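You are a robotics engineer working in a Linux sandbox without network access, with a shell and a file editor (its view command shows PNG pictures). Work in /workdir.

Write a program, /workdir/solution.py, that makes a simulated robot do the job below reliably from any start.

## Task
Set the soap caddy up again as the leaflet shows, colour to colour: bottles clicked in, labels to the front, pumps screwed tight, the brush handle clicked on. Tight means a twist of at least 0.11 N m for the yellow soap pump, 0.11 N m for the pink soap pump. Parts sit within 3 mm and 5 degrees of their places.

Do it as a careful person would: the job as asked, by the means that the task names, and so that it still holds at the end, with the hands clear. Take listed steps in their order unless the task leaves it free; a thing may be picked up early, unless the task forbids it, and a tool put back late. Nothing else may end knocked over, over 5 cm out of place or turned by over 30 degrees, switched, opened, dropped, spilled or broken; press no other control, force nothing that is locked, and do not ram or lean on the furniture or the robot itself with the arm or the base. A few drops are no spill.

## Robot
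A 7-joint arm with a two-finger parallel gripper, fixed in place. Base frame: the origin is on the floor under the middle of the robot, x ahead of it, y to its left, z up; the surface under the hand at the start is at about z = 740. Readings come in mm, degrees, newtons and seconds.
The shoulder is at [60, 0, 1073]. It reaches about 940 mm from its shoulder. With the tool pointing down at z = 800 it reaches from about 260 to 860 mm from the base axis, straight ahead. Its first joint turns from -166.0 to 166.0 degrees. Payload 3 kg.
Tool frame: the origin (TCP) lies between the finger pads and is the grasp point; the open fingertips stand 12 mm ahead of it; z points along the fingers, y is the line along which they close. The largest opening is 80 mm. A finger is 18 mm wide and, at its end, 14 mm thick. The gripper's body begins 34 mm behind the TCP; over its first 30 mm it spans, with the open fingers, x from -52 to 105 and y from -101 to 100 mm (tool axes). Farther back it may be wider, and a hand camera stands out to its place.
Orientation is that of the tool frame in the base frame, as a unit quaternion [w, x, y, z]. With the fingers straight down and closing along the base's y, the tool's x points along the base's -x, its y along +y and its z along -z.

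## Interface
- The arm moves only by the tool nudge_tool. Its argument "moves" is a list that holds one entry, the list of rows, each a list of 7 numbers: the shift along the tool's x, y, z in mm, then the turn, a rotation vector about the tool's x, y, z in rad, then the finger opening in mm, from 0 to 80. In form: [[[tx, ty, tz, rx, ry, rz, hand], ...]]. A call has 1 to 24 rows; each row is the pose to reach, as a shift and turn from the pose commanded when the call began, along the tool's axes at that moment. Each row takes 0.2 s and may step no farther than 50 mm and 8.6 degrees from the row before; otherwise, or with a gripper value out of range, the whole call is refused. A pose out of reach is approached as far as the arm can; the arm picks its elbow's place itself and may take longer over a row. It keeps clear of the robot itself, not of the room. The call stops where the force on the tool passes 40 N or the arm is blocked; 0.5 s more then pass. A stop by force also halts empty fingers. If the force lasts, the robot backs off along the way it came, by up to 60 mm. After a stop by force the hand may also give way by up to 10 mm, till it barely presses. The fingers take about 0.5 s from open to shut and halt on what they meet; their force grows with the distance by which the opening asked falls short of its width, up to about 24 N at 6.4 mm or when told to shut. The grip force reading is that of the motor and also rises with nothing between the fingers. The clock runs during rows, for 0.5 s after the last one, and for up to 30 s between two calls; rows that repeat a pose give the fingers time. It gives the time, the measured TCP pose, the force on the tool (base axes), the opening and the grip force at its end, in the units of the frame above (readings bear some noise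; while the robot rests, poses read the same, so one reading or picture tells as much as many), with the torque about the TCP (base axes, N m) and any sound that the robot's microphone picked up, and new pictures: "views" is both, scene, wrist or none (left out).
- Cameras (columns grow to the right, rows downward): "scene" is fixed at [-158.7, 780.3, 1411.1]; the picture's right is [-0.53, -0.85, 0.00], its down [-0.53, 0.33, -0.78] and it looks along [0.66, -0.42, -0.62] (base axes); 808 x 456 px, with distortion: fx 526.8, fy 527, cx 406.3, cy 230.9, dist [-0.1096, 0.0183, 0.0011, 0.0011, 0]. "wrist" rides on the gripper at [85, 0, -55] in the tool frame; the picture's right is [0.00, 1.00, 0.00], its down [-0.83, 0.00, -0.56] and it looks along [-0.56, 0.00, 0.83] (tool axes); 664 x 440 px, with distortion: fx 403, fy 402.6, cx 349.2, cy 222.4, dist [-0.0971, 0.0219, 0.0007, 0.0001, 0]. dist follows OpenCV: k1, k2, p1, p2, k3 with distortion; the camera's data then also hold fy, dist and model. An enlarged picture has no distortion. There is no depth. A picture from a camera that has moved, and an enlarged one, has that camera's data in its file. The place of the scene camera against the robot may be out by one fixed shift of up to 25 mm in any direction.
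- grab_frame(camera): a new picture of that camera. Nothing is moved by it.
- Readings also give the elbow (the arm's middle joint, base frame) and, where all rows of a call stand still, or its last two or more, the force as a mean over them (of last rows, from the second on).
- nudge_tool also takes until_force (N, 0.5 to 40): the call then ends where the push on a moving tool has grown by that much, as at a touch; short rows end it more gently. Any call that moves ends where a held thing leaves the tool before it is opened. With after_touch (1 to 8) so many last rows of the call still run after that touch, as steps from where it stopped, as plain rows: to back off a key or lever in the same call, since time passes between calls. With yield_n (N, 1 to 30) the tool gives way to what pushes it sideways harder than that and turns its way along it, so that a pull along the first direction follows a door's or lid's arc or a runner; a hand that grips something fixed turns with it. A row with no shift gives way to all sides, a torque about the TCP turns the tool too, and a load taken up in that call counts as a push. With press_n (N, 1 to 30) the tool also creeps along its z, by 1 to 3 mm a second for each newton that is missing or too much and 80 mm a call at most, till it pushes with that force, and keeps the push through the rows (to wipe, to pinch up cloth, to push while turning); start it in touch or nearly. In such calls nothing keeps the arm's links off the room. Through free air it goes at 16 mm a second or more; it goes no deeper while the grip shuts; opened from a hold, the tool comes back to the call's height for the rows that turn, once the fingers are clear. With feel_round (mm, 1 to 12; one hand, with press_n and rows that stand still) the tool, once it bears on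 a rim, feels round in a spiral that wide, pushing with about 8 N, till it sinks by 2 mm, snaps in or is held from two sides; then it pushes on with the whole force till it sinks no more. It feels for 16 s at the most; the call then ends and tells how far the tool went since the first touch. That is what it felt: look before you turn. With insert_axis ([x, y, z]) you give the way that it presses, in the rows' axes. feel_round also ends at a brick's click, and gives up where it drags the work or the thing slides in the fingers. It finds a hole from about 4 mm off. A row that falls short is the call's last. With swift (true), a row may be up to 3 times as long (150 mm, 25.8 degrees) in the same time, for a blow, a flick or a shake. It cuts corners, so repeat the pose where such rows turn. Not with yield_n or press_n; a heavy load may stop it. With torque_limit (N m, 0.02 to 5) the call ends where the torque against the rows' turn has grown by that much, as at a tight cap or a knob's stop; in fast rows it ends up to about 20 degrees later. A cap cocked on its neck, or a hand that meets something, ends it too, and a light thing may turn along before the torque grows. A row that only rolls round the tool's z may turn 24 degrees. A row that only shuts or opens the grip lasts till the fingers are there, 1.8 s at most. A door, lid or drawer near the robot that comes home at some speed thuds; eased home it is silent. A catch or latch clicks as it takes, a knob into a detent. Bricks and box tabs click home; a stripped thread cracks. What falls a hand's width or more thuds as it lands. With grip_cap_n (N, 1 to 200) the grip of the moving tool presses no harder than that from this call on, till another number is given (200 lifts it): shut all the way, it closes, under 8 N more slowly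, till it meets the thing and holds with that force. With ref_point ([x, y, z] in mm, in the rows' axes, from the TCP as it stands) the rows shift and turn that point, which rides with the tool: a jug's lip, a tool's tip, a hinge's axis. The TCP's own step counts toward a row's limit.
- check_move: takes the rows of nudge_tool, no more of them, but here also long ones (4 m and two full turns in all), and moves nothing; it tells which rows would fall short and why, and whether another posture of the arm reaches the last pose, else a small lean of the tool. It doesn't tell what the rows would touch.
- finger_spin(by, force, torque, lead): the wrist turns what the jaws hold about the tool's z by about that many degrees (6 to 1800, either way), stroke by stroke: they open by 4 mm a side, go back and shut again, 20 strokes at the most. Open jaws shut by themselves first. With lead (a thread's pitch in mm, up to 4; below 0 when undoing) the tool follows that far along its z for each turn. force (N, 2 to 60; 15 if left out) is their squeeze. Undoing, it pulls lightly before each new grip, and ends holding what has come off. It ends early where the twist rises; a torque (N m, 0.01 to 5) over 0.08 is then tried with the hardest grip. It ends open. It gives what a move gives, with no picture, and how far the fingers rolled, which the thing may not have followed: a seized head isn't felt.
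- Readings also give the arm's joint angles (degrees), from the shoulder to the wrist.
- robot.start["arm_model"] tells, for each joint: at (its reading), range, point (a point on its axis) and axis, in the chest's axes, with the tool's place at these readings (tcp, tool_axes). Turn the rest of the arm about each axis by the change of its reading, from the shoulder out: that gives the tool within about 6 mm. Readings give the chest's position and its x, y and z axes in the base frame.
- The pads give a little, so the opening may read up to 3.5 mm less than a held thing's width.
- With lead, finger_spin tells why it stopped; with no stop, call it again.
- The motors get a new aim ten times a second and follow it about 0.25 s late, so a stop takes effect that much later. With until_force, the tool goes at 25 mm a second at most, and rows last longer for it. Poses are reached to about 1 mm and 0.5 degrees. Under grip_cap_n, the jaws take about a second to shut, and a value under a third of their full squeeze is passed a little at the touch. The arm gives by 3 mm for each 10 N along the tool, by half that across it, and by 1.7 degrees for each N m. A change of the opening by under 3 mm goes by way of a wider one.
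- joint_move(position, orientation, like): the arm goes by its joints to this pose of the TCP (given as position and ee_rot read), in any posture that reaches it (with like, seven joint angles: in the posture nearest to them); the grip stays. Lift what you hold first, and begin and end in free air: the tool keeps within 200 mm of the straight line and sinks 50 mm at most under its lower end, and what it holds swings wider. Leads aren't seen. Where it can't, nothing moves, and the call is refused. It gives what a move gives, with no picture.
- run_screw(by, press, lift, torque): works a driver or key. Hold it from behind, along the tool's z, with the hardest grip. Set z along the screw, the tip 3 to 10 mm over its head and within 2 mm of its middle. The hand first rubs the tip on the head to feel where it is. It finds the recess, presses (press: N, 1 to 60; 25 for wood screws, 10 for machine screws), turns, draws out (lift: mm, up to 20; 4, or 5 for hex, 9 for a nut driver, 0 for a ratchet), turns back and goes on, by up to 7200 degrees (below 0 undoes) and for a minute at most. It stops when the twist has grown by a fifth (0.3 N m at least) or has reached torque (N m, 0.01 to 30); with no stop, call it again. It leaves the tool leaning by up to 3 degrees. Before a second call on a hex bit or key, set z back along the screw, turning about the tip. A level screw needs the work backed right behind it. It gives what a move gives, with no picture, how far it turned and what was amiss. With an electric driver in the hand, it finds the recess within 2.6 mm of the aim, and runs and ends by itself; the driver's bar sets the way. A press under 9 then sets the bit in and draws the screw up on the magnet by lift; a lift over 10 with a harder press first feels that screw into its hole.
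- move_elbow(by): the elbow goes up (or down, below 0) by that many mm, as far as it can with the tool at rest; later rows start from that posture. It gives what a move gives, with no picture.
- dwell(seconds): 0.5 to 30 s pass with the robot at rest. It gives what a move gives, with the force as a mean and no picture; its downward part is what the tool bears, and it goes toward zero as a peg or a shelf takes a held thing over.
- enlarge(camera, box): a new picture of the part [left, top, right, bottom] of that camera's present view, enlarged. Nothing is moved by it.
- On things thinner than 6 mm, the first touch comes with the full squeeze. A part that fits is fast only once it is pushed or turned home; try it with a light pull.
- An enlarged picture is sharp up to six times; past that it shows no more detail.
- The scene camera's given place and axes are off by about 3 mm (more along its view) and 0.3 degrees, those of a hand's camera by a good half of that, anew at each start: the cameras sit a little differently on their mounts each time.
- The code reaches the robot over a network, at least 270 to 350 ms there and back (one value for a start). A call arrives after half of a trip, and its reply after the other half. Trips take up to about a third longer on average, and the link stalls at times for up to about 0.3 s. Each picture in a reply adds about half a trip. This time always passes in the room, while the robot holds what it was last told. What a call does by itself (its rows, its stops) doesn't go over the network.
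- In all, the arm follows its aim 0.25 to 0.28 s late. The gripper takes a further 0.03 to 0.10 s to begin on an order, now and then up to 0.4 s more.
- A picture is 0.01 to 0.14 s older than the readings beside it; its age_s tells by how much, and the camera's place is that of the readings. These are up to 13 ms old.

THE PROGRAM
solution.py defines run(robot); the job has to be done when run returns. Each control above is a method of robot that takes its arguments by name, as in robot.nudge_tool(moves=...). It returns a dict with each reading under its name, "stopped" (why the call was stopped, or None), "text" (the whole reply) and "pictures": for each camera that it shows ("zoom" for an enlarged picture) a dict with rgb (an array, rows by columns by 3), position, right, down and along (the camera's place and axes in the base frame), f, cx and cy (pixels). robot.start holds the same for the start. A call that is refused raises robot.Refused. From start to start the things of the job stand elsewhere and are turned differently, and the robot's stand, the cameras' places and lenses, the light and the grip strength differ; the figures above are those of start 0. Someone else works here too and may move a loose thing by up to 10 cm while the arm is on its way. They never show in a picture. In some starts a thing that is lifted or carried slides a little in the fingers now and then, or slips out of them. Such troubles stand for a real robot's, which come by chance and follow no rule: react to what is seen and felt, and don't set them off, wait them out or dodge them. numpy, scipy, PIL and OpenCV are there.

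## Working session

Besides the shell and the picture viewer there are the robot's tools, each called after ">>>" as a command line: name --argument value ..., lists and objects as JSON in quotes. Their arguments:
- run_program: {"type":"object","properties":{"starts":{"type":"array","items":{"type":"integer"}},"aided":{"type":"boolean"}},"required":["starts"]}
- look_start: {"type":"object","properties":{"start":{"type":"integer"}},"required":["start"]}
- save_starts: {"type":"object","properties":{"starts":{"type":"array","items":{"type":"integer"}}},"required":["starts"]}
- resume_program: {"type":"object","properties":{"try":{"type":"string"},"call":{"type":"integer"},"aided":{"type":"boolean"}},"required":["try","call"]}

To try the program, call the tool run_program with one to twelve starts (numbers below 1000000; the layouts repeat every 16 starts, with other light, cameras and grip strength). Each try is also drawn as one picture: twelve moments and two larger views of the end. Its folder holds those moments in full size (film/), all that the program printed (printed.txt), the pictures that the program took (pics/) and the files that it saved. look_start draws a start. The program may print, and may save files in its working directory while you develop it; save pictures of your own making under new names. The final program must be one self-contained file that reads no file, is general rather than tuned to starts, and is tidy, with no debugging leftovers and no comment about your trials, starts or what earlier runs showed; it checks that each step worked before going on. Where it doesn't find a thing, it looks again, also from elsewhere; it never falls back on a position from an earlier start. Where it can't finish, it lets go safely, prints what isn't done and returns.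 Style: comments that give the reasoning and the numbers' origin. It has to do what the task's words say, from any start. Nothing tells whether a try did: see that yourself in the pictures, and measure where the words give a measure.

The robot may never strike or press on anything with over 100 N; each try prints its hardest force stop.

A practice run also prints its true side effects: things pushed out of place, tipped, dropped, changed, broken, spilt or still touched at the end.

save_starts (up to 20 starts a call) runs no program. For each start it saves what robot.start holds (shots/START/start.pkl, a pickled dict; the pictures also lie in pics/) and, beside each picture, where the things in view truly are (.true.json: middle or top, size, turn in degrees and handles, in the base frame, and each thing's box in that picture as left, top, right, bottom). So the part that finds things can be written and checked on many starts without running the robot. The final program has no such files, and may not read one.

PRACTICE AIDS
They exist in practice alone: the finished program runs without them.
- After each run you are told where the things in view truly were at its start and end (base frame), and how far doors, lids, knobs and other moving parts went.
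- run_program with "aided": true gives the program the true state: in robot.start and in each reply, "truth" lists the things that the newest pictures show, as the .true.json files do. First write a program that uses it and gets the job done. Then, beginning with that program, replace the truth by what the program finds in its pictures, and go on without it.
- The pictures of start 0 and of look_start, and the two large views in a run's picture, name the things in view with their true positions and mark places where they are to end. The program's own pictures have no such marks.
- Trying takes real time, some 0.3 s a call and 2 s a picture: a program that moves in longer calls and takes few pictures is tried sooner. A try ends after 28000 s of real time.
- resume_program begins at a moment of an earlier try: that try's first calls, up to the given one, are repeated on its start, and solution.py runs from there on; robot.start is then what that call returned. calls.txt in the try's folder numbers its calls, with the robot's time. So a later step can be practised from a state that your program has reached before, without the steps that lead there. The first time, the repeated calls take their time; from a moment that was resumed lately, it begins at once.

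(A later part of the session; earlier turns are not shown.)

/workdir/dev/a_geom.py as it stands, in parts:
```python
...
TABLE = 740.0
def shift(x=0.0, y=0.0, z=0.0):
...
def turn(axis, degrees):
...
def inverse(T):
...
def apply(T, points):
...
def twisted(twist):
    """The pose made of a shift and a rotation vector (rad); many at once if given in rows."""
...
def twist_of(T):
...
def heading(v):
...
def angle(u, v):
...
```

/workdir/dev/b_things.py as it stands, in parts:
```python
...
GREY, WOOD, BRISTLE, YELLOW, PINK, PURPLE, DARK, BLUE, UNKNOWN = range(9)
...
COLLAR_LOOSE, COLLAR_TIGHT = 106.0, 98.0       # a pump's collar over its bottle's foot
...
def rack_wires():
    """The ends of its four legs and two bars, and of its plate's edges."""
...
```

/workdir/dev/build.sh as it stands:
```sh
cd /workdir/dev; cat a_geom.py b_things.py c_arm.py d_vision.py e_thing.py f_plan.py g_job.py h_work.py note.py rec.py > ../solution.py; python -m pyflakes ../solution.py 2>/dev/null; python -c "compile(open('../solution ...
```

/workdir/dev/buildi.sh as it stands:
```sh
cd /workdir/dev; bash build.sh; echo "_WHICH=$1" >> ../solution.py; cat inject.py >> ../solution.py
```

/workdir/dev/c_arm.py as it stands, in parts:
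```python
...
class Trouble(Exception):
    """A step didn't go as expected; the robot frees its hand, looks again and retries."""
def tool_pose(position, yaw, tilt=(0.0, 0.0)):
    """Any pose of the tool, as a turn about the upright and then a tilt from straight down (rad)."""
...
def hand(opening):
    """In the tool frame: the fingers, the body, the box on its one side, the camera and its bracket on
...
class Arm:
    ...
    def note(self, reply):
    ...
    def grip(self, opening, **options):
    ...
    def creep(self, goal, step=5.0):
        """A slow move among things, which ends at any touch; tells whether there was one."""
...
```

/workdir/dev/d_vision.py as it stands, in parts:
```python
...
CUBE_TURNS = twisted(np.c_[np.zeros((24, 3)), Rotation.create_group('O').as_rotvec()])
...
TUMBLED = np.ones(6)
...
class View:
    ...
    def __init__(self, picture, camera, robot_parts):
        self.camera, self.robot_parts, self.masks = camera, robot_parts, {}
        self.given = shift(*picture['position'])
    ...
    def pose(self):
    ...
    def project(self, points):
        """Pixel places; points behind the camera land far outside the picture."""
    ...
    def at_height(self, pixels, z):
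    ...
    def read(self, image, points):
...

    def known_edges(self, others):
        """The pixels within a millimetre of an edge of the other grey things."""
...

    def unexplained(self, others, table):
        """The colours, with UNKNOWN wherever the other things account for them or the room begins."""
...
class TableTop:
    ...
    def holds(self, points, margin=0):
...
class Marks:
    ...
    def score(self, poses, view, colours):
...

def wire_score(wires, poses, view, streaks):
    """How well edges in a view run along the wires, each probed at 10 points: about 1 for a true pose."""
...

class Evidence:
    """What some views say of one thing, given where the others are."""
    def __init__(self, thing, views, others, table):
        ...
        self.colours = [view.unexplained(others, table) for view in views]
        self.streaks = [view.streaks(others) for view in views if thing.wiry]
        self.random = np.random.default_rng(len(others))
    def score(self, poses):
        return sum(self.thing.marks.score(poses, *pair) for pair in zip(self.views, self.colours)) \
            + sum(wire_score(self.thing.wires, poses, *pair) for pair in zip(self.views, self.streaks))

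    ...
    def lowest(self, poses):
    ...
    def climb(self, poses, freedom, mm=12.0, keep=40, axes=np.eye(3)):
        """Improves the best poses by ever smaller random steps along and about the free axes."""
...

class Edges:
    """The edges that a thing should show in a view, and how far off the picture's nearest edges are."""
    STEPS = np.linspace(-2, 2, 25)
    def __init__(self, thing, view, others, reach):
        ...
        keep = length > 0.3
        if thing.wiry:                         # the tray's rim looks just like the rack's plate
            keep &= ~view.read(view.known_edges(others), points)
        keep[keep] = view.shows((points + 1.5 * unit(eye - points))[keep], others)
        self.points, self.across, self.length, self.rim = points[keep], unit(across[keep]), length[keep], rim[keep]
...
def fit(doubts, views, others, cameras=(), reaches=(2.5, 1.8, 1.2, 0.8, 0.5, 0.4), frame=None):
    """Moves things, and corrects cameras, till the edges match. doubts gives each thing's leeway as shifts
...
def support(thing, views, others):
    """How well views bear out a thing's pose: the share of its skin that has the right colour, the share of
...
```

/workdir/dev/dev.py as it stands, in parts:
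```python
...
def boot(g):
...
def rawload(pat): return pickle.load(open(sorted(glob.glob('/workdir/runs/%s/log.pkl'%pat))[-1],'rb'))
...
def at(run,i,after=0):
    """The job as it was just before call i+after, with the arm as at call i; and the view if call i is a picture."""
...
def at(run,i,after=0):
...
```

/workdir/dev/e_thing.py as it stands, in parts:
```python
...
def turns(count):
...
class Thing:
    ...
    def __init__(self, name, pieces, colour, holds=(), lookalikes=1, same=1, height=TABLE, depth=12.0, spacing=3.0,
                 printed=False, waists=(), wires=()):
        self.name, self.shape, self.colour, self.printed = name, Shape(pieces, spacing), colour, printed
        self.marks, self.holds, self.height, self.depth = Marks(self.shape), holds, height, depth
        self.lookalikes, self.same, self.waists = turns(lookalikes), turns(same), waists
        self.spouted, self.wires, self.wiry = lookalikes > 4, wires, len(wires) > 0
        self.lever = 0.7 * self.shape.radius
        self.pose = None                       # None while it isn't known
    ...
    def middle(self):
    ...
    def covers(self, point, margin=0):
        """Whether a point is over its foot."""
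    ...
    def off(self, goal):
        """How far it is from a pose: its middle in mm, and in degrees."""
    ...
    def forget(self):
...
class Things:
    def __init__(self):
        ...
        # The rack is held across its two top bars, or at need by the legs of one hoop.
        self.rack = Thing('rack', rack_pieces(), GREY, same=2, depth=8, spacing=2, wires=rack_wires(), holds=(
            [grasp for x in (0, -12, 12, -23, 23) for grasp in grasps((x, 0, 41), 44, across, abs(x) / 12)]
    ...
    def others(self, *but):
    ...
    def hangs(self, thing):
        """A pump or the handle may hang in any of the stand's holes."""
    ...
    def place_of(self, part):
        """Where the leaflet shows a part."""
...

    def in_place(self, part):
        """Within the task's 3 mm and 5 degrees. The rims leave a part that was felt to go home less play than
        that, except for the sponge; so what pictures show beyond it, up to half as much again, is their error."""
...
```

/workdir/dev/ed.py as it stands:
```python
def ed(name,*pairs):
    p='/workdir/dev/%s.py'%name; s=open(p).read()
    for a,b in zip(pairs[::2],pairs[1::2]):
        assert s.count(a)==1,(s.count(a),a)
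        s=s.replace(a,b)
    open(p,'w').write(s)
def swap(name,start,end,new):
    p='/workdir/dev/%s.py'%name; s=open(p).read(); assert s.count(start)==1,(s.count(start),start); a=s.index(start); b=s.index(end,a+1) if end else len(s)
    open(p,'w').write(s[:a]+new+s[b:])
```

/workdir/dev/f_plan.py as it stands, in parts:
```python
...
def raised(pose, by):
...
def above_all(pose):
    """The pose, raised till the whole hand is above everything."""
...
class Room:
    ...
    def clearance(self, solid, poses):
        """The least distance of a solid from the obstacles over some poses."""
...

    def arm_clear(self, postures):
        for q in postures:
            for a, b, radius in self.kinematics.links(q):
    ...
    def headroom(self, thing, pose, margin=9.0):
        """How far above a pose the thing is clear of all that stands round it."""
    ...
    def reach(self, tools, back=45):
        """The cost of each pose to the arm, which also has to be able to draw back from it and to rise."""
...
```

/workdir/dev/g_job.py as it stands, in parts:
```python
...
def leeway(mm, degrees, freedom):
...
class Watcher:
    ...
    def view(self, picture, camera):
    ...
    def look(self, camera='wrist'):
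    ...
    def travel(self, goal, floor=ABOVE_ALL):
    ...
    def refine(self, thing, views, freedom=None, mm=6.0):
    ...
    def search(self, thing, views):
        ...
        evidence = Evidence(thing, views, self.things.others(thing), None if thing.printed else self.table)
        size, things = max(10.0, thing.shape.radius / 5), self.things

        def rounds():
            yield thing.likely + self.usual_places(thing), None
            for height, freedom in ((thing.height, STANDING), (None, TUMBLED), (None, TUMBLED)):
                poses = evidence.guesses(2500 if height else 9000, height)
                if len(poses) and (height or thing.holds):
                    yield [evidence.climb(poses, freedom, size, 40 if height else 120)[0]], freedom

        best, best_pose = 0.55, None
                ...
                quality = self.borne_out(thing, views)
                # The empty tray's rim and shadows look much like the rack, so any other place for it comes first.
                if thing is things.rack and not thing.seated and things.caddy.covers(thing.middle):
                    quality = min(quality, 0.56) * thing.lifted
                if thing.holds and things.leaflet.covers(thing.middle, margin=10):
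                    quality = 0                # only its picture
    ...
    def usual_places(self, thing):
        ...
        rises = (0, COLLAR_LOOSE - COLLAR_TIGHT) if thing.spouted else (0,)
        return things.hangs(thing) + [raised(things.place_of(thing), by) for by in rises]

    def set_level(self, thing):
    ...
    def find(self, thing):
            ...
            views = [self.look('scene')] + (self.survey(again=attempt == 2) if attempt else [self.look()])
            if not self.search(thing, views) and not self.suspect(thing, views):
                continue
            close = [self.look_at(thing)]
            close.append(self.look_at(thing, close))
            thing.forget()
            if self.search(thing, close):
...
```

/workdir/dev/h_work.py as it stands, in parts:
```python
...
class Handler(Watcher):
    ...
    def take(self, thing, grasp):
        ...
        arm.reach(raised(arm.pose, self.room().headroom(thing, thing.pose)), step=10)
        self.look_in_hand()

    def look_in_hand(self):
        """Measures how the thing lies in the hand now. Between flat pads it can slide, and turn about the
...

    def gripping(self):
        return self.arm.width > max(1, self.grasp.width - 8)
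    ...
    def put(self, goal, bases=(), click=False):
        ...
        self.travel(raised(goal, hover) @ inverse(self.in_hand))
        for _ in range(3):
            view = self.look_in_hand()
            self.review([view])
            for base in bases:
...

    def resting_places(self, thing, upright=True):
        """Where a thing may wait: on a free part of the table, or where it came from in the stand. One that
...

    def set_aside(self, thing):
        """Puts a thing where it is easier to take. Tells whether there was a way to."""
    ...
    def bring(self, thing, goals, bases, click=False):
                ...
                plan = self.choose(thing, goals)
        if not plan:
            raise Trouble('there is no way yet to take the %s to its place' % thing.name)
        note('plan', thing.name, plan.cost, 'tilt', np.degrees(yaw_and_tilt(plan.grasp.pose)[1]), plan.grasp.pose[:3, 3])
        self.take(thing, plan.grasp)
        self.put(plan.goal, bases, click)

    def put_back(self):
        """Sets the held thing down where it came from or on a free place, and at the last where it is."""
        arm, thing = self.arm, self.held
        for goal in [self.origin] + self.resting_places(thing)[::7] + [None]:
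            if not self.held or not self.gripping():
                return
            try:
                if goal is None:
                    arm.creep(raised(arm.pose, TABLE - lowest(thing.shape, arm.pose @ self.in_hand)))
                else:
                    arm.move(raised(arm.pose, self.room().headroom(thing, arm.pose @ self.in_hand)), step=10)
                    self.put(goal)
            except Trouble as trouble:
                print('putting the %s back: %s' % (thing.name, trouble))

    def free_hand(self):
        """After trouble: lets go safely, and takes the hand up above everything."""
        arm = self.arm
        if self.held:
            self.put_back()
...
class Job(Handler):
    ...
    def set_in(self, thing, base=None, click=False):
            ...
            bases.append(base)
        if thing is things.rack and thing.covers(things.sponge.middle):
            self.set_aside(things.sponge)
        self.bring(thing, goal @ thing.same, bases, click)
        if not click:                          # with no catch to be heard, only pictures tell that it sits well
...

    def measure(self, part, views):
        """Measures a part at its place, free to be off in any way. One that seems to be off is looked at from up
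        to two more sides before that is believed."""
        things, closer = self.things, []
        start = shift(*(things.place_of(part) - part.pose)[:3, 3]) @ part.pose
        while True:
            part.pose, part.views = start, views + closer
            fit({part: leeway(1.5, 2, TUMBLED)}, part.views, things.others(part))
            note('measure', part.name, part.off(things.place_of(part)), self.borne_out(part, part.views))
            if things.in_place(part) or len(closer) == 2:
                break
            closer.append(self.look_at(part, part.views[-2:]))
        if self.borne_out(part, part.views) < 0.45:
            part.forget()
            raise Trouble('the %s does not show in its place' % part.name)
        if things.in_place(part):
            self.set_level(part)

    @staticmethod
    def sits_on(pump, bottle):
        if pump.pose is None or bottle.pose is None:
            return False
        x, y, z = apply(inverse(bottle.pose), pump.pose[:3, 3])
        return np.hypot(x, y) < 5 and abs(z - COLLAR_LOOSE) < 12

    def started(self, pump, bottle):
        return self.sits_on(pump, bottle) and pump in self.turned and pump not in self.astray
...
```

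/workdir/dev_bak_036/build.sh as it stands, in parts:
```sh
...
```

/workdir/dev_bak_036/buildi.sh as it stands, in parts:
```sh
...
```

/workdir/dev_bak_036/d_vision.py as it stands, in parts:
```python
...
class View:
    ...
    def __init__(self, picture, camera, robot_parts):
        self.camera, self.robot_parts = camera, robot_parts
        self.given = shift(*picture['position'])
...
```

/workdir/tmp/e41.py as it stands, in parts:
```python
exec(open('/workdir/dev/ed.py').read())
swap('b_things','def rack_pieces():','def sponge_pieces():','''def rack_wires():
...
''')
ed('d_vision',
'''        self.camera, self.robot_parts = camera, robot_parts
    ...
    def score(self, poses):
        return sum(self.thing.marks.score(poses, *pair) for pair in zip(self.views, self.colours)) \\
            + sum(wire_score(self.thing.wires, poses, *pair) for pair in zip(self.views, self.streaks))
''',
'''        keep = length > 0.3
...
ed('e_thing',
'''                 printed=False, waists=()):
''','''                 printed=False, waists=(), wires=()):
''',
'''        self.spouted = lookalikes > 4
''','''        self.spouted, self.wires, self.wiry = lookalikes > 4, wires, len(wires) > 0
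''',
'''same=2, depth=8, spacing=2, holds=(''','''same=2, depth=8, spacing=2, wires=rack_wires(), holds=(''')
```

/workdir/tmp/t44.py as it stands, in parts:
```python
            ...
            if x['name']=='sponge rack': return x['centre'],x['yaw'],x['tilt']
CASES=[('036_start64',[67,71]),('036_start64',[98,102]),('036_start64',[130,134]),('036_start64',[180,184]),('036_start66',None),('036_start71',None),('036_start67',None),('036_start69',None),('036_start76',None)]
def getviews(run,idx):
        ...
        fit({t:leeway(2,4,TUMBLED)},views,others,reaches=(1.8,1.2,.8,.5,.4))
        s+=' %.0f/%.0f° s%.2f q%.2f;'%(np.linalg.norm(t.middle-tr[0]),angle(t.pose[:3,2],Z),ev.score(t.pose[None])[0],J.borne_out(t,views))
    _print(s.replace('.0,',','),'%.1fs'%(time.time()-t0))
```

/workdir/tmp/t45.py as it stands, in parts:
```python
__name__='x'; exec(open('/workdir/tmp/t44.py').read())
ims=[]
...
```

```bash
cd /workdir; export OMP_NUM_THREADS=1 OPENBLAS_NUM_THREADS=1; cat > tmp/e42.py <<'EOF'
exec(open('/workdir/dev/ed.py').read())
ed('d_vision',
'''        if thing.wiry:                         # the tray's rim looks just like the rack's plate
            keep &= ~view.read(view.known_edges(others), points)
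''','',
'''self.camera, self.robot_parts, self.masks = camera, robot_parts, {}''','''self.camera, self.robot_parts = camera, robot_parts''')
swap('d_vision','    def known_edges(self, others):','    def unexplained(','''    def streaks(self):
        """For each pixel, a complex number of size up to 1 where an edge runs, with twice the angle of the
        edge's normal. It is blurred by 1.3 mm, so that the two edges of a wire run together."""
        grey = self.light.mean(2)
        slope = (cv2.Sobel(grey, cv2.CV_32F, 1, 0) + 1j * cv2.Sobel(grey, cv2.CV_32F, 0, 1)) / 8
        streaks = np.exp(2j * np.angle(slope)) * ((np.abs(slope) - 0.01) / 0.04).clip(0, 1) * (self.colours != UNKNOWN)
        blur = 1.3 * self.f / np.linalg.norm(self.at_height(self.size / 2, TABLE + 30) - self.pose[:3, 3])
        return cv2.GaussianBlur(np.dstack([streaks.real, streaks.imag]), (0, 0), blur) @ [1, 1j]

''')
ed('d_vision','[view.streaks(others) for view','[view.streaks() for view')
EOF
cp dev/d_vision.py tmp/d_vision_mask.py; python tmp/e42.py; cat > tmp/t49.py <<'EOF'
__name__='x'; exec(open('/workdir/tmp/t44.py').read())
if sys.argv[1]=='m': exec(open('/workdir/tmp/d_vision_mask.py').read().replace('if thing.wiry:   ','if False:   '))
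for run,idx in [('036_start64',[180,184]),('036_start64',[200,204]),('036_start64',[221,225]),('036_start64',[134]),('036_start64',[138]),('036_start66',None),('036_start67',None)]:
    J,views,tr=getviews(run,idx); t=J.things.rack; C=J.things.caddy; others=J.things.others(t); t0=time.time(); s='%s %d |'%(run,len(views))
    ev=Evidence(t,views,others,J.table); r=ev.random
    for k in range(5):
        n=12000; tw=np.c_[r.uniform(-1,1,(n,2))*[165,60],r.uniform(35,65,n),np.zeros((n,2)),r.uniform(0,np.pi,n)]
        poses=C.pose@twisted(tw)@twisted(np.c_[np.zeros((n,3)),r.normal(size=(n,3))*0.25]); poses[::2]=poses[::2]@CUBE_TURNS[r.integers(24,size=n//2)]; poses=poses@shift(*-t.shape.middle)
        t.pose,sc=ev.climb(poses,TUMBLED,8,150)
        fit({t:leeway(2,4,TUMBLED)},views,others,reaches=(1.8,1.2,.8,.5,.4))
        s+=' %.0f/%.0f° s%.2f q%.2f;'%(np.linalg.norm(t.middle-tr[0]),angle(t.pose[:3,2],Z),ev.score(t.pose[None])[0],J.borne_out(t,views))
    _print(s.replace('.0,',','),'%.1fs'%(time.time()-t0))
EOF
(python tmp/t49.py n > tmp/o1.txt &  python tmp/t49.py m > tmp/o2.txt; wait); cut -c4-200 tmp/o1.txt; echo; cut -c4-200 tmp/o2.txt
```

```text
_start64 2 | 150/91° s2.26 q0.65; 2/24° s2.97 q0.88; 1/23° s3.16 q0.92; 117/82° s2.02 q0.68; 1/23° s3.18 q0.88; 12.8s
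_start64 2 | 1/23° s3.17 q0.86; 2/23° s3.19 q0.91; 1/23° s3.18 q0.90; 1/23° s3.18 q0.91; 1/23° s3.18 q0.90; 12.1s
_start64 2 | 1/23° s3.08 q0.92; 1/23° s3.07 q0.92; 1/22° s3.05 q0.92; 1/23° s3.08 q0.92; 1/23° s3.09 q0.92; 15.7s
_start64 1 | 161/42° s1.64 q0.71; 156/40° s1.54 q0.77; 147/40° s1.44 q0.69; 163/40° s1.56 q0.68; 163/41° s1.60 q0.70; 9.5s
_start64 1 | 2/24° s1.78 q0.90; 10/23° s1.67 q0.90; 3/22° s1.81 q0.93; 2/22° s1.85 q0.94; 2/22° s1.85 q0.93; 9.8s
_start66 2 | 2/12° s3.45 q0.94; 2/12° s3.45 q0.93; 2/11° s3.45 q0.93; 2/12° s3.44 q0.93; 2/12° s3.43 q0.93; 13.0s
_start67 2 | 1/1° s3.54 q0.93; 1/1° s3.54 q0.91; 1/1° s3.52 q0.92; 1/0° s3.54 q0.92; 1/1° s3.56 q0.91; 20.3s

_start64 2 | 1/23° s2.59 q0.91; 1/23° s2.56 q0.91; 1/23° s2.58 q0.91; 1/22° s2.52 q0.88; 1/23° s2.58 q0.91; 12.0s
_start64 2 | 1/23° s2.59 q0.91; 211/32° s1.82 q0.11; 2/23° s2.58 q0.91; 2/23° s2.58 q0.92; 2/23° s2.59 q0.91; 12.2s
_start64 2 | 1/22° s2.39 q0.92; 1/23° s2.43 q0.92; 1/23° s2.39 q0.92; 1/23° s2.41 q0.91; 1/22° s2.39 q0.91; 16.3s
_start64 1 | 159/36° s0.78 q0.80; 79/96° s0.83 q0.73; 13/21° s1.15 q0.87; 137/117° s1.27 q0.90; 3/23° s1.22 q0.95; 9.8s
_start64 1 | 3/22° s1.43 q0.92; 2/22° s1.45 q0.93; 9/25° s1.32 q0.89; 16/19° s1.30 q0.84; 5/24° s1.45 q0.88; 9.8s
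_start66 2 | 2/12° s2.44 q0.94; 2/12° s2.49 q0.93; 2/12° s2.41 q0.92; 2/12° s2.44 q0.94; 2/12° s2.44 q0.94; 13.3s
_start67 2 | 1/0° s2.83 q0.91; 1/1° s2.83 q0.92; 2/1° s2.84 q0.91; 1/1° s2.84 q0.91; 2/0° s2.85 q0.92; 19.3s
```

```bash
cd /workdir; export OMP_NUM_THREADS=1 OPENBLAS_NUM_THREADS=1; cat > tmp/e43.py <<'EOF'
exec(open('/workdir/dev/ed.py').read())
swap('d_vision','    def streaks(self):','    def unexplained(','')
swap('d_vision','def wire_score(','class Evidence:','')
ed('d_vision',
'''        self.streaks = [view.streaks() for view in views if thing.wiry]
''','',
'''        return sum(self.thing.marks.score(poses, *pair) for pair in zip(self.views, self.colours)) \\
            + sum(wire_score(self.thing.wires, poses, *pair) for pair in zip(self.views, self.streaks))
''','''        return sum(self.thing.marks.score(poses, *pair) for pair in zip(self.views, self.colours))
''',
'''class Edges:
''','''class WireEvidence(Evidence):
    """A rack that has fallen on the caddy is grey on grey, and only shows by the run of its wires."""
    WIRES = rack_wires()

    def __init__(self, rack, views, others, caddy):
        super().__init__(rack, views, others, None)
        self.caddy, self.streaks = caddy, []
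        # Each pixel gets a complex number, of size up to 1 on an edge and with twice the angle of the edge's
        # normal. Blurred by 1.3 mm, the two edges of a wire run together.
        for view in views:
            grey = view.light.mean(2)
            slope = (cv2.Sobel(grey, cv2.CV_32F, 1, 0) + 1j * cv2.Sobel(grey, cv2.CV_32F, 0, 1)) / 8
            streaks = np.exp(2j * np.angle(slope)) * ((np.abs(slope) - 0.01) / 0.04).clip(0, 1)
            blur = 1.3 * view.f / np.linalg.norm(caddy.middle - view.pose[:3, 3])
            self.streaks.append(cv2.GaussianBlur(np.dstack([streaks.real, streaks.imag]), (0, 0), blur) @ [1, 1j])

    def score(self, poses):
        """Each wire is probed at ten points; a true pose gains about 1.5 in each view."""
        scores = super().score(poses)
        for view, streaks in zip(self.views, self.streaks):
            a, b = view.project(np.einsum('nij,wej->enwi', poses[:, :3, :3], self.WIRES) + poses[:, None, :3, 3])
            pixels = a + np.linspace(0.05, 0.95, 10)[:, None, None, None] * (b - a)
            u, v = np.moveaxis((pixels + 0.5).clip(0, view.size - 1).astype(int), -1, 0)
            run = (b - a) @ [1, -1j] + 1e-6
            scores = scores - 3 * (streaks[v, u].mean(0) * run ** 2 / np.abs(run)).real.sum(1) / np.abs(run).sum(1)
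        return scores

    def best(self, count=10000):
        """The best of poses anywhere over the caddy: half of them about upright, half on any side."""
        places = self.random.uniform([-165, -60, 35, 0, 0, 0], [165, 60, 65, 0, 0, np.pi], (count, 6))
        poses = self.caddy.pose @ twisted(places) @ twisted(self.random.normal(size=(count, 6)) * np.repeat([0, 0.25], 3))
        poses[::2] = poses[::2] @ CUBE_TURNS[self.random.integers(24, size=count // 2)]
        return self.climb(poses @ shift(*-self.thing.shape.middle), TUMBLED, 8, 150)[0]


class Edges:
''')
ed('e_thing',
'''                 printed=False, waists=(), wires=()):
''','''                 printed=False, waists=()):
''',
'''        self.spouted, self.wires, self.wiry = lookalikes > 4, wires, len(wires) > 0
''','''        self.spouted = lookalikes > 4
''',
'''same=2, depth=8, spacing=2, wires=rack_wires(), holds=(''','''same=2, depth=8, spacing=2, holds=(''',
'''    def in_place(self, part):
''','''    def askew(self, part):
        """The rack may come to stand with one edge on the tray's rim, or with both."""
        if part is not self.rack:
            return []
        place, half = self.place_of(part), part.shape.corners.max(0)
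        return [place @ shift(*(4 * way + high * Z)) @ turn(np.cross(way, Z), np.degrees(slope / abs(half @ way)))
                for way in (X, -X, Y, -Y) for high, slope in ((part.depth / 2, part.depth / 2), (part.depth, 0))]

    def in_place(self, part):
''')
ed('g_job',
'''            yield thing.likely + self.usual_places(thing), None
''','''            yield thing.likely + self.usual_places(thing), None
            close = [view for view in views if astray and np.linalg.norm(view.pose[:3, 3] - things.caddy.middle) < 400]
            if len(close) > 1:
                wires = WireEvidence(thing, close, things.others(thing), things.caddy)
                yield from (([wires.best()], TUMBLED) for _ in range(3))
''',
'''        size, things = max(10.0, thing.shape.radius / 5), self.things
''','''        size, things = max(10.0, thing.shape.radius / 5), self.things
        astray = thing is things.rack and thing.lifted and not thing.seated
''',
'''                # The empty tray's rim and shadows look much like the rack, so any other place for it comes first.
                if thing is things.rack and not thing.seated and things.caddy.covers(thing.middle):
                    quality = min(quality, 0.56) * thing.lifted
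''','''                # The caddy's rims and shadows bear out a rack that isn't there by up to 0.7.
                if thing is things.rack and not thing.seated and things.caddy.covers(thing.middle):
                    quality = (quality - 0.17) * astray
''',
'''        return things.hangs(thing) + [raised(things.place_of(thing), by) for by in rises]
''','''        return things.hangs(thing) + [raised(things.place_of(thing), by) for by in rises] + things.askew(thing)
''',
'''            if not self.search(thing, views) and not self.suspect(thing, views):
                continue
''','''            if not self.search(thing, views) and not self.suspect(thing, views):
                if attempt == 2 or not thing.lifted:
                    continue
                thing.pose = self.things.place_of(thing)       # on the caddy it is hardest to make out from afar
''')
ed('h_work',
'''        if thing is things.rack and thing.covers(things.sponge.middle):
            self.set_aside(things.sponge)
''','''        # A rack that leans stays so between the pads. On the table it comes to stand level, and is easy to see.
        if thing is things.rack and things.caddy.covers(thing.middle):
            for part in filter(lambda part: thing.covers(part.middle), (things.sponge, thing)):
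                self.set_aside(part)
''')
swap('h_work','    def measure(self, part, views):','    @staticmethod\n    def sits_on','''    def measure(self, part, views):
        """Measures a part at its place, free to be off in any way. One that seems to be off is looked at from up
        to two more sides before that is believed."""
        things, closer = self.things, []
        start = shift(*(things.place_of(part) - part.pose)[:3, 3]) @ part.pose

        def fitted(pose):
            part.pose = pose
            fit({part: leeway(1.5, 2, TUMBLED)}, part.views, things.others(part))
            return self.borne_out(part, part.views) + 0.03 * things.in_place(part), part.pose

        while True:
            part.views = views + closer
            found = [fitted(pose) for pose in [start] + things.askew(part)]
            quality, part.pose = max(found, key=lambda pair: pair[0])
            note('measure', part.name, part.off(things.place_of(part)), quality, [round(q, 2) for q, _ in found])
            if things.in_place(part) or len(closer) == 2:
                break
            closer.append(self.look_at(part, part.views[-2:]))
        if quality < 0.45:
            part.forget()
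            raise Trouble('the %s does not show in its place' % part.name)
        if things.in_place(part):
            self.set_level(part)

''')
swap('h_work','    def look_in_hand(self):','    def gripping(self):','''    def look_in_hand(self, again=False):
        """Measures how the thing lies in the hand now. Between flat pads it can slide, and turn about the
        line along which they close, but hardly move otherwise. If it is plainly not where it was, it is sought
        by its colours, and lower down and swung over, where its weight would take it. One picture tells
        little of distance, so such a pose has to fit much better to be believed; when the thing has missed
        its place, the scene camera is asked as well."""
        thing, arm, views = self.held, self.arm, [self.look(camera) for camera in ('wrist', 'scene')[:1 + again]]
        if not self.gripping():
            raise Trouble('the %s is not in the fingers' % thing.name)
        others, expected, sliding = self.things.others(thing), thing.pose, np.array([1, 0.5, 1, 0.2, 1, 0.2])

        def fitted(pose):
            thing.pose = pose
            fit({thing: leeway(2, 2, sliding)}, views, others, frame=arm.pose, reaches=(3, 2, 1.2, 0.7, 0.4, 0.3))
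            return np.prod(support(thing, views, others)[:2]), thing.pose

        quality, pose = fitted(expected)
        note('first', quality)
        if quality < 0.64 or again:
            evidence, free = Evidence(thing, views, others, None), np.floor(sliding)
            twists = evidence.random.normal(size=(1500, 6)) * leeway(8, 15, free)
            guesses = [evidence.climb(arm.pose @ twisted(twists) @ self.in_hand, free, 4, axes=arm.pose[:3, :3])[0]]
            guesses += [raised(arm.pose @ turn(Y, by) @ self.in_hand, -down)
                        for by in (0, 9, -9, 18, -18) for down in (0, 5, 10, 15)]
            kept = max(quality, 0.45) + (0.04 if again else 0.2), pose if quality > 0.4 else expected
            pose = max([kept, *map(fitted, guesses)], key=lambda pair: pair[0])[1]
        thing.pose, self.in_hand = pose, inverse(arm.pose) @ pose
        note('in hand', thing.name, quality, twist_of(inverse(arm.pose) @ thing.pose @ inverse(expected) @ arm.pose) * [1, 1, 1, 57, 57, 57])
        return views[0]

''')
ed('h_work',
'''        for _ in range(3):
            view = self.look_in_hand()
''','''        for again in (False, True, True):
            view = self.look_in_hand(again)
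''',
'''            self.look_in_hand()
            if on_rim():
''','''            self.look_in_hand(again=True)
            if on_rim():
''')
swap('h_work','    def resting_places(','    def set_aside(','''    def free_spots(self, thing):
        """A few free places on the table, in easy reach and not far from a thing."""
        spots, shoulder = self.table.points[::8, ::8][self.table.seen[::8, ::8]], self.kinematics.shoulder
        spots = spots[self.table.holds(spots, 90) & (np.abs(np.hypot(*(spots - shoulder).T[:2]) - 580) < 130)]
        free = self.room(thing).space(spots, TABLE)
        order = np.argsort(np.abs(np.linalg.norm(spots - thing.middle, axis=1) - 100) / 8 - np.minimum(free, 140))
        return [spots[k] for k in order[:4] if free[k] > 65]

    def resting_places(self, thing, upright=True):
        """Where a thing may wait: on the table, or a pump in the stand or loosely on its bottle. One that is to
        stay lying is turned so that its top points across the arm, from where the wrist can stand it up."""
        things, shoulder = self.things, self.kinematics.shoulder
        if not upright:
            lying = shift(*-thing.middle[:2], -lowest(thing.shape, thing.pose)) @ thing.pose
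            return [shift(*spot) @ turn(Z, heading(spot - shoulder) + by - heading(thing.pose[:3, 2])) @ lying
                    for spot in self.free_spots(thing) for by in (-120, -90, -60, 60, 90, 120)]
        if thing.height == TABLE:
            return [shift(*spot) @ S for spot in self.free_spots(thing) for S in turns(12)]
        if not thing.spouted:
            return []
        bottle = things.bottles[thing.colour]
        around = self.room(thing, things.stand, bottle)
        places = things.hangs(thing) + [raised(bottle.pose, COLLAR_LOOSE)][:bottle.fast]
        return [place @ S for place in places for S in turns(24) if around.clearance(thing.shape, [place @ S]) > 3]

    def shove(self, thing):
        """Where a long thing lies so near to others that the hand's wide body can't come down over it, the shut
        fingertips push it into the open, along itself or across."""
        arm, room, shut, options = self.arm, self.room(thing), hand(0.0), []
        skin = apply(thing.pose, thing.shape.skin)
        centre, steps = skin.mean(0), np.arange(0, 220, 10)
        for azimuth in heading(thing.pose[:3, 2]) + np.array([0, 12, -12]) + np.arange(0, 360, 90)[:, None]:
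            for way in (turn(Z, a)[:3, 0] for a in azimuth):
                moves = np.array([shift(*step * way) for step in steps])
                free = [room.clearance(thing.shape, [raised(move @ thing.pose, 4)]) > -2 for move in moves]
                gains = np.minimum(room.space(centre + steps[:, None] * way, TABLE + 45), 130) - steps / 10
                behind = ((centre - skin) @ way)[np.abs(np.cross(way, skin - centre)[:, 2]) < 9].max(initial=0)
                for yaw, lean in itertools.product((0, 90, 180, 270), (0, 0.45, -0.45)):
                    tool = tool_pose(centre - (behind + 22) * way, heading(way) + yaw, (0, lean))
                    tool = raised(tool, TABLE + 5 - lowest(shut, tool))
                    options.append((gains, free, moves @ tool))
        best, stroke = 15, None
        for gains, free, tools in options:
            clear = (ok and room.clearance(shut, [tool]) > 3 for ok, tool in zip(free, tools))
            n = len(list(itertools.takewhile(bool, clear))) - 1
            if n < 2:
                continue
            k = gains[:n].argmax()
            if gains[k] - gains[0] > best and self.table.holds(tools[k + 1, :3, 3], 130) \\
                    and room.clearance(shut, [raised(tools[0], by) for by in range(0, 180, 30)]) > 3 \\
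                    and room.reach(tools[[0, k + 1]])[0].max() < np.inf:
                best, stroke = gains[k] - gains[0], tools[[0, k + 1]]
        note('shove', best, stroke is not None and stroke[:, :3, 3])
        if stroke is not None:
            arm.grip(0.0)
            self.travel(above_all(stroke[0]))
            arm.creep(stroke[0]) or arm.creep(stroke[1])
            arm.creep(above_all(arm.pose))
            thing.pose = shift(*(stroke[1] - stroke[0])[:3, 3]) @ thing.pose
            thing.forget()

''')
ed('h_work',
'''        if not plan:
            raise Trouble('there is no way yet to take''','''        if not plan:
            if thing.waists and not thing.upright and not self.choose(thing):
                self.shove(thing)
            raise Trouble('there is no way yet to take''')
swap('h_work','    def put_back(self):','    def free_hand(self):','''    def put_back(self):
        """Sets the held thing down where it came from, or else on a free place of the table, or at the last
        where it is. What has missed the stand's narrow hole once isn't tried there again."""
        arm, thing = self.arm, self.held
        thing.pose = arm.pose @ self.in_hand
        turned = shift(*-thing.middle[:2], -lowest(thing.shape, thing.pose)) @ thing.pose
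        for goal in [self.origin] + [shift(*spot) @ turned for spot in self.free_spots(thing)] + [None]:
            if not self.held or not self.gripping():
                return
            try:
                if goal is None:
                    arm.creep(raised(arm.pose, TABLE - lowest(thing.shape, arm.pose @ self.in_hand)))
                else:
                    arm.creep(raised(arm.pose, self.room().headroom(thing, arm.pose @ self.in_hand) + 20))
                    self.put(goal)
            except Trouble as trouble:
                print('putting the %s back: %s' % (thing.name, trouble))

''')
ed('f_plan',
'''    def arm_clear(self, postures):
''','''    def space(self, spots, level):
        """How far each spot is, seen from above, from all that rises over a level."""
        points = np.vstack([self.camera] + [cloud[cloud[:, 2] > level][::10] for _, _, cloud in self.clouds])
        return np.array([np.linalg.norm(points[:, :2] - spot[:2], axis=1).min() for spot in spots])

    def arm_clear(self, postures):
''')
EOF
python tmp/e43.py; bash dev/build.sh; cat > tmp/t50.py <<'EOF'
__name__='x'; exec(open('/workdir/tmp/t44.py').read())
for run,idx in CASES:
    if idx==[130,134]: continue
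    J,views,tr=getviews(run,idx); t=J.things.rack; t0=time.time(); t.lifted=True; t.seated=False; t.likely=[]
    J.search(t,views); s='%s %s search %s'%(run[4:],tr,t.pose is not None and '%.0f/%.0f° q%.2f %.0fs'%(np.linalg.norm(t.middle-tr[0]),angle(t.pose[:3,2],Z),J.borne_out(t,views),time.time()-t0))
    t.pose=J.things.place_of(t); t.seated=True; J.look_at=lambda *a:1/0; _ECHO=False
    try: J.measure(t,views)
    except ZeroDivisionError: pass
    _print(s,J.things.in_place(t),_NOTES[-1].replace('np.float64','').replace('(','').replace(')',''))
EOF
cat > tmp/t51.py <<'EOF'
# the empty tray must not pass for the rack
exec(open('/workdir/dev/dev.py').read()); boot(globals())
for d in sys.argv[1:]:
    run=os.path.basename(d); log=rawload(run); i=[int(re.match(r'\[(\d+)',n)[1]) for n in open(d+'/notes.txt') if 'looked over' in n][0]
    idx=[j for j in range(i+1) if log[j][0]=='grab_frame' and log[j][1]['camera']=='wrist'][-4:]; views=[]
    for j in idx: J,v=at(run,j); views.append(v)
    J,_=at(run,i,after=1); t=J.things.rack; qs=[]
    for vs in (views[:2],views[2:]):
        w=WireEvidence(t,vs,J.things.others(t),J.things.caddy)
        for t.pose,f in [(p,None) for p in J.usual_places(t)]+[(w.best(),TUMBLED)]:
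            for _ in range(2): J.refine(t,vs,f)
            qs.append(J.borne_out(t,vs)*J.things.caddy.covers(t.middle))
    _print(run,'usual %.2f %.2f wires %.2f %.2f'%(max(qs[:9]),max(qs[10:19]),qs[9],qs[19]))
EOF
(python tmp/t50.py > tmp/o1.txt 2>&1 &  python tmp/t51.py runs/033_* > tmp/o2.txt 2>&1; wait); cut -c1-220 tmp/o1.txt; echo; cut -c4-200 tmp/o2.txt
```

```text
start64 ([590.0, 399.0, 781.0], -144.0, 11) search 2/6° q0.85 19s False [0] measure rack [7.59, 2.94] 0.82 [0.79, 0.8, 0.74, 0.74, 0.73, 0.68, 0.73, 0.81, 0.82]
start64 ([590.0, 399.0, 781.0], -148.0, 11) search 2/5° q0.85 22s False [0] measure rack [5.45, 4.55] 0.81 [0.81, 0.81, 0.77, 0.75, 0.77, 0.71, 0.73, 0.78, 0.75]
start64 ([608.0, 405.0, 792.0], -6.0, 23) search 1/23° q0.91 13s False [0] measure rack [9.5, 2.74] 0.62 [0.6, 0.61, 0.54, 0.54, 0.62, 0.53, 0.55, 0.58, 0.54]
start66 ([469.0, 231.0, 781.0], -147.0, 11) search 2/12° q0.92 4s False [0] measure rack [4.26, 11.25] 0.88 [0.84, 0.78, 0.79, 0.74, 0.8, 0.73, 0.81, 0.88, 0.76]
start71 ([502.0, 321.0, 785.0], -26.0, 0) search 1/1° q0.90 4s False [0] measure rack [8.93, 1.36] 0.86 [0.84, 0.77, 0.78, 0.78, 0.81, 0.68, 0.86, 0.74, 0.69]
start67 ([388.0, 308.0, 785.0], -150.0, 0) search 1/0° q0.92 4s False [0] measure rack [10.59, 0.61] 0.90 [0.68, 0.65, 0.7, 0.67, 0.65, 0.67, 0.9, 0.71, 0.64]
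start69 ([407.0, 331.0, 781.0], 25.0, 11) search 1/12° q0.92 3s False [0] measure rack [3.09, 8.58] 0.82 [0.79, 0.81, 0.78, 0.77, 0.76, 0.82, 0.81, 0.73, 0.81]
start76 ([554.0, 421.0, 781.0], 93.0, 6) search 1/6° q0.96 3s False [0] measure rack [4.55, 6.41] 0.96 [0.86, 0.76, 0.8, 0.96, 0.88, 0.84, 0.82, 0.79, 0.72]

_start32 usual 0.76 0.48 wires 0.59 0.64
_start34 usual 0.60 0.64 wires 0.69 0.62
_start35 usual 0.61 0.52 wires 0.68 0.49
_start38 usual 0.64 0.40 wires 0.49 0.47
_start40 usual 0.57 0.61 wires 0.80 0.59
_start42 usual 0.68 0.47 wires 0.67 0.56
_start45 usual 0.58 0.69 wires 0.48 0.72
_start46 usual 0.54 0.69 wires 0.40 0.57
_start47 usual 0.53 0.68 wires 0.67 0.60
_start5 usual 0.60 0.56 wires 0.79 0.48
```

```bash
cd /workdir; export OMP_NUM_THREADS=1 OPENBLAS_NUM_THREADS=1; python - <<'EOF'
exec(open('/workdir/dev/ed.py').read())
ed('g_job','''bear out a rack that isn't there by up to 0.7.''','''bear out a rack that isn't there by up to 0.78.''','(quality - 0.17) * astray','(quality - 0.23) * astray')
ed('h_work','''            fit({part: leeway(1.5, 2, TUMBLED)}, part.views, things.others(part))
''','''            for _ in range(1 if pose is start else 2):
                fit({part: leeway(1.5, 2, TUMBLED)}, part.views, things.others(part))
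''')
EOF
cat >> dev/inject.py <<'EOF'
_SLID={n[1:] for n in _WHICH if n[0]=='/'}; _close=Handler.close_on; _lih=Handler.look_in_hand
def _slid(self,thing,grasp):
    if self.held is thing and thing.name in _SLID:
        _SLID.discard(thing.name); arm=self.arm; a=_rng.uniform(-12,12); d=_rng.uniform(3,8); x=_rng.uniform(-3,3); pose=arm.pose
        arm.reach(arm.pose@shift(x,0,-d)@turn(Y,a),step=4); _close(self,thing,grasp); print('SLID',thing.name,round(a),round(d),round(x))
        thing.pose=arm.pose@inverse(pose)@thing.pose; return
    _close(self,thing,grasp)
Handler.close_on=_slid
def _lih2(self,again=False):
    if not again and '/scene' in _WHICH: self.look('scene')
    return _lih(self,again)
Handler.look_in_hand=_lih2
EOF
bash dev/buildi.sh "['/scene','/yellow pump','/brush handle','/rack','pink pump','rack']"; python tmp/t50.py 2>&1 | cut -c1-220
```

```text
start64 ([590.0, 399.0, 781.0], -144.0, 11) search 2/6° q0.85 17s True [0] measure rack [3.7, 7.29] 0.87 [0.79, 0.81, 0.83, 0.74, 0.75, 0.73, 0.72, 0.87, 0.83]
start64 ([590.0, 399.0, 781.0], -148.0, 11) search 2/5° q0.85 16s False [0] measure rack [7.01, 2.56] 0.81 [0.81, 0.81, 0.81, 0.78, 0.79, 0.72, 0.73, 0.8, 0.78]
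start64 ([608.0, 405.0, 792.0], -6.0, 23) search 1/23° q0.91 20s False [0] measure rack [9.98, 3.89] 0.61 [0.6, 0.6, 0.55, 0.54, 0.61, 0.54, 0.57, 0.57, 0.56]
start66 ([469.0, 231.0, 781.0], -147.0, 11) search 2/12° q0.93 14s False [0] measure rack [5.31, 11.6] 0.92 [0.84, 0.78, 0.8, 0.75, 0.8, 0.72, 0.81, 0.92, 0.8]
start71 ([502.0, 321.0, 785.0], -26.0, 0) search 1/1° q0.90 13s False [0] measure rack [11.66, 0.52] 0.90 [0.84, 0.81, 0.8, 0.81, 0.8, 0.76, 0.9, 0.74, 0.68]
start67 ([388.0, 308.0, 785.0], -150.0, 0) search 1/0° q0.92 12s False [0] measure rack [10.66, 0.68] 0.91 [0.68, 0.66, 0.71, 0.7, 0.65, 0.69, 0.91, 0.74, 0.7]
start69 ([407.0, 331.0, 781.0], 25.0, 11) search 1/11° q0.93 13s False [0] measure rack [7.54, 4.25] 0.81 [0.79, 0.8, 0.8, 0.81, 0.76, 0.81, 0.81, 0.71, 0.8]
start76 ([554.0, 421.0, 781.0], 93.0, 6) search 1/6° q0.96 3s False [0] measure rack [4.54, 6.42] 0.95 [0.86, 0.8, 0.81, 0.95, 0.95, 0.84, 0.79, 0.78, 0.77]
```

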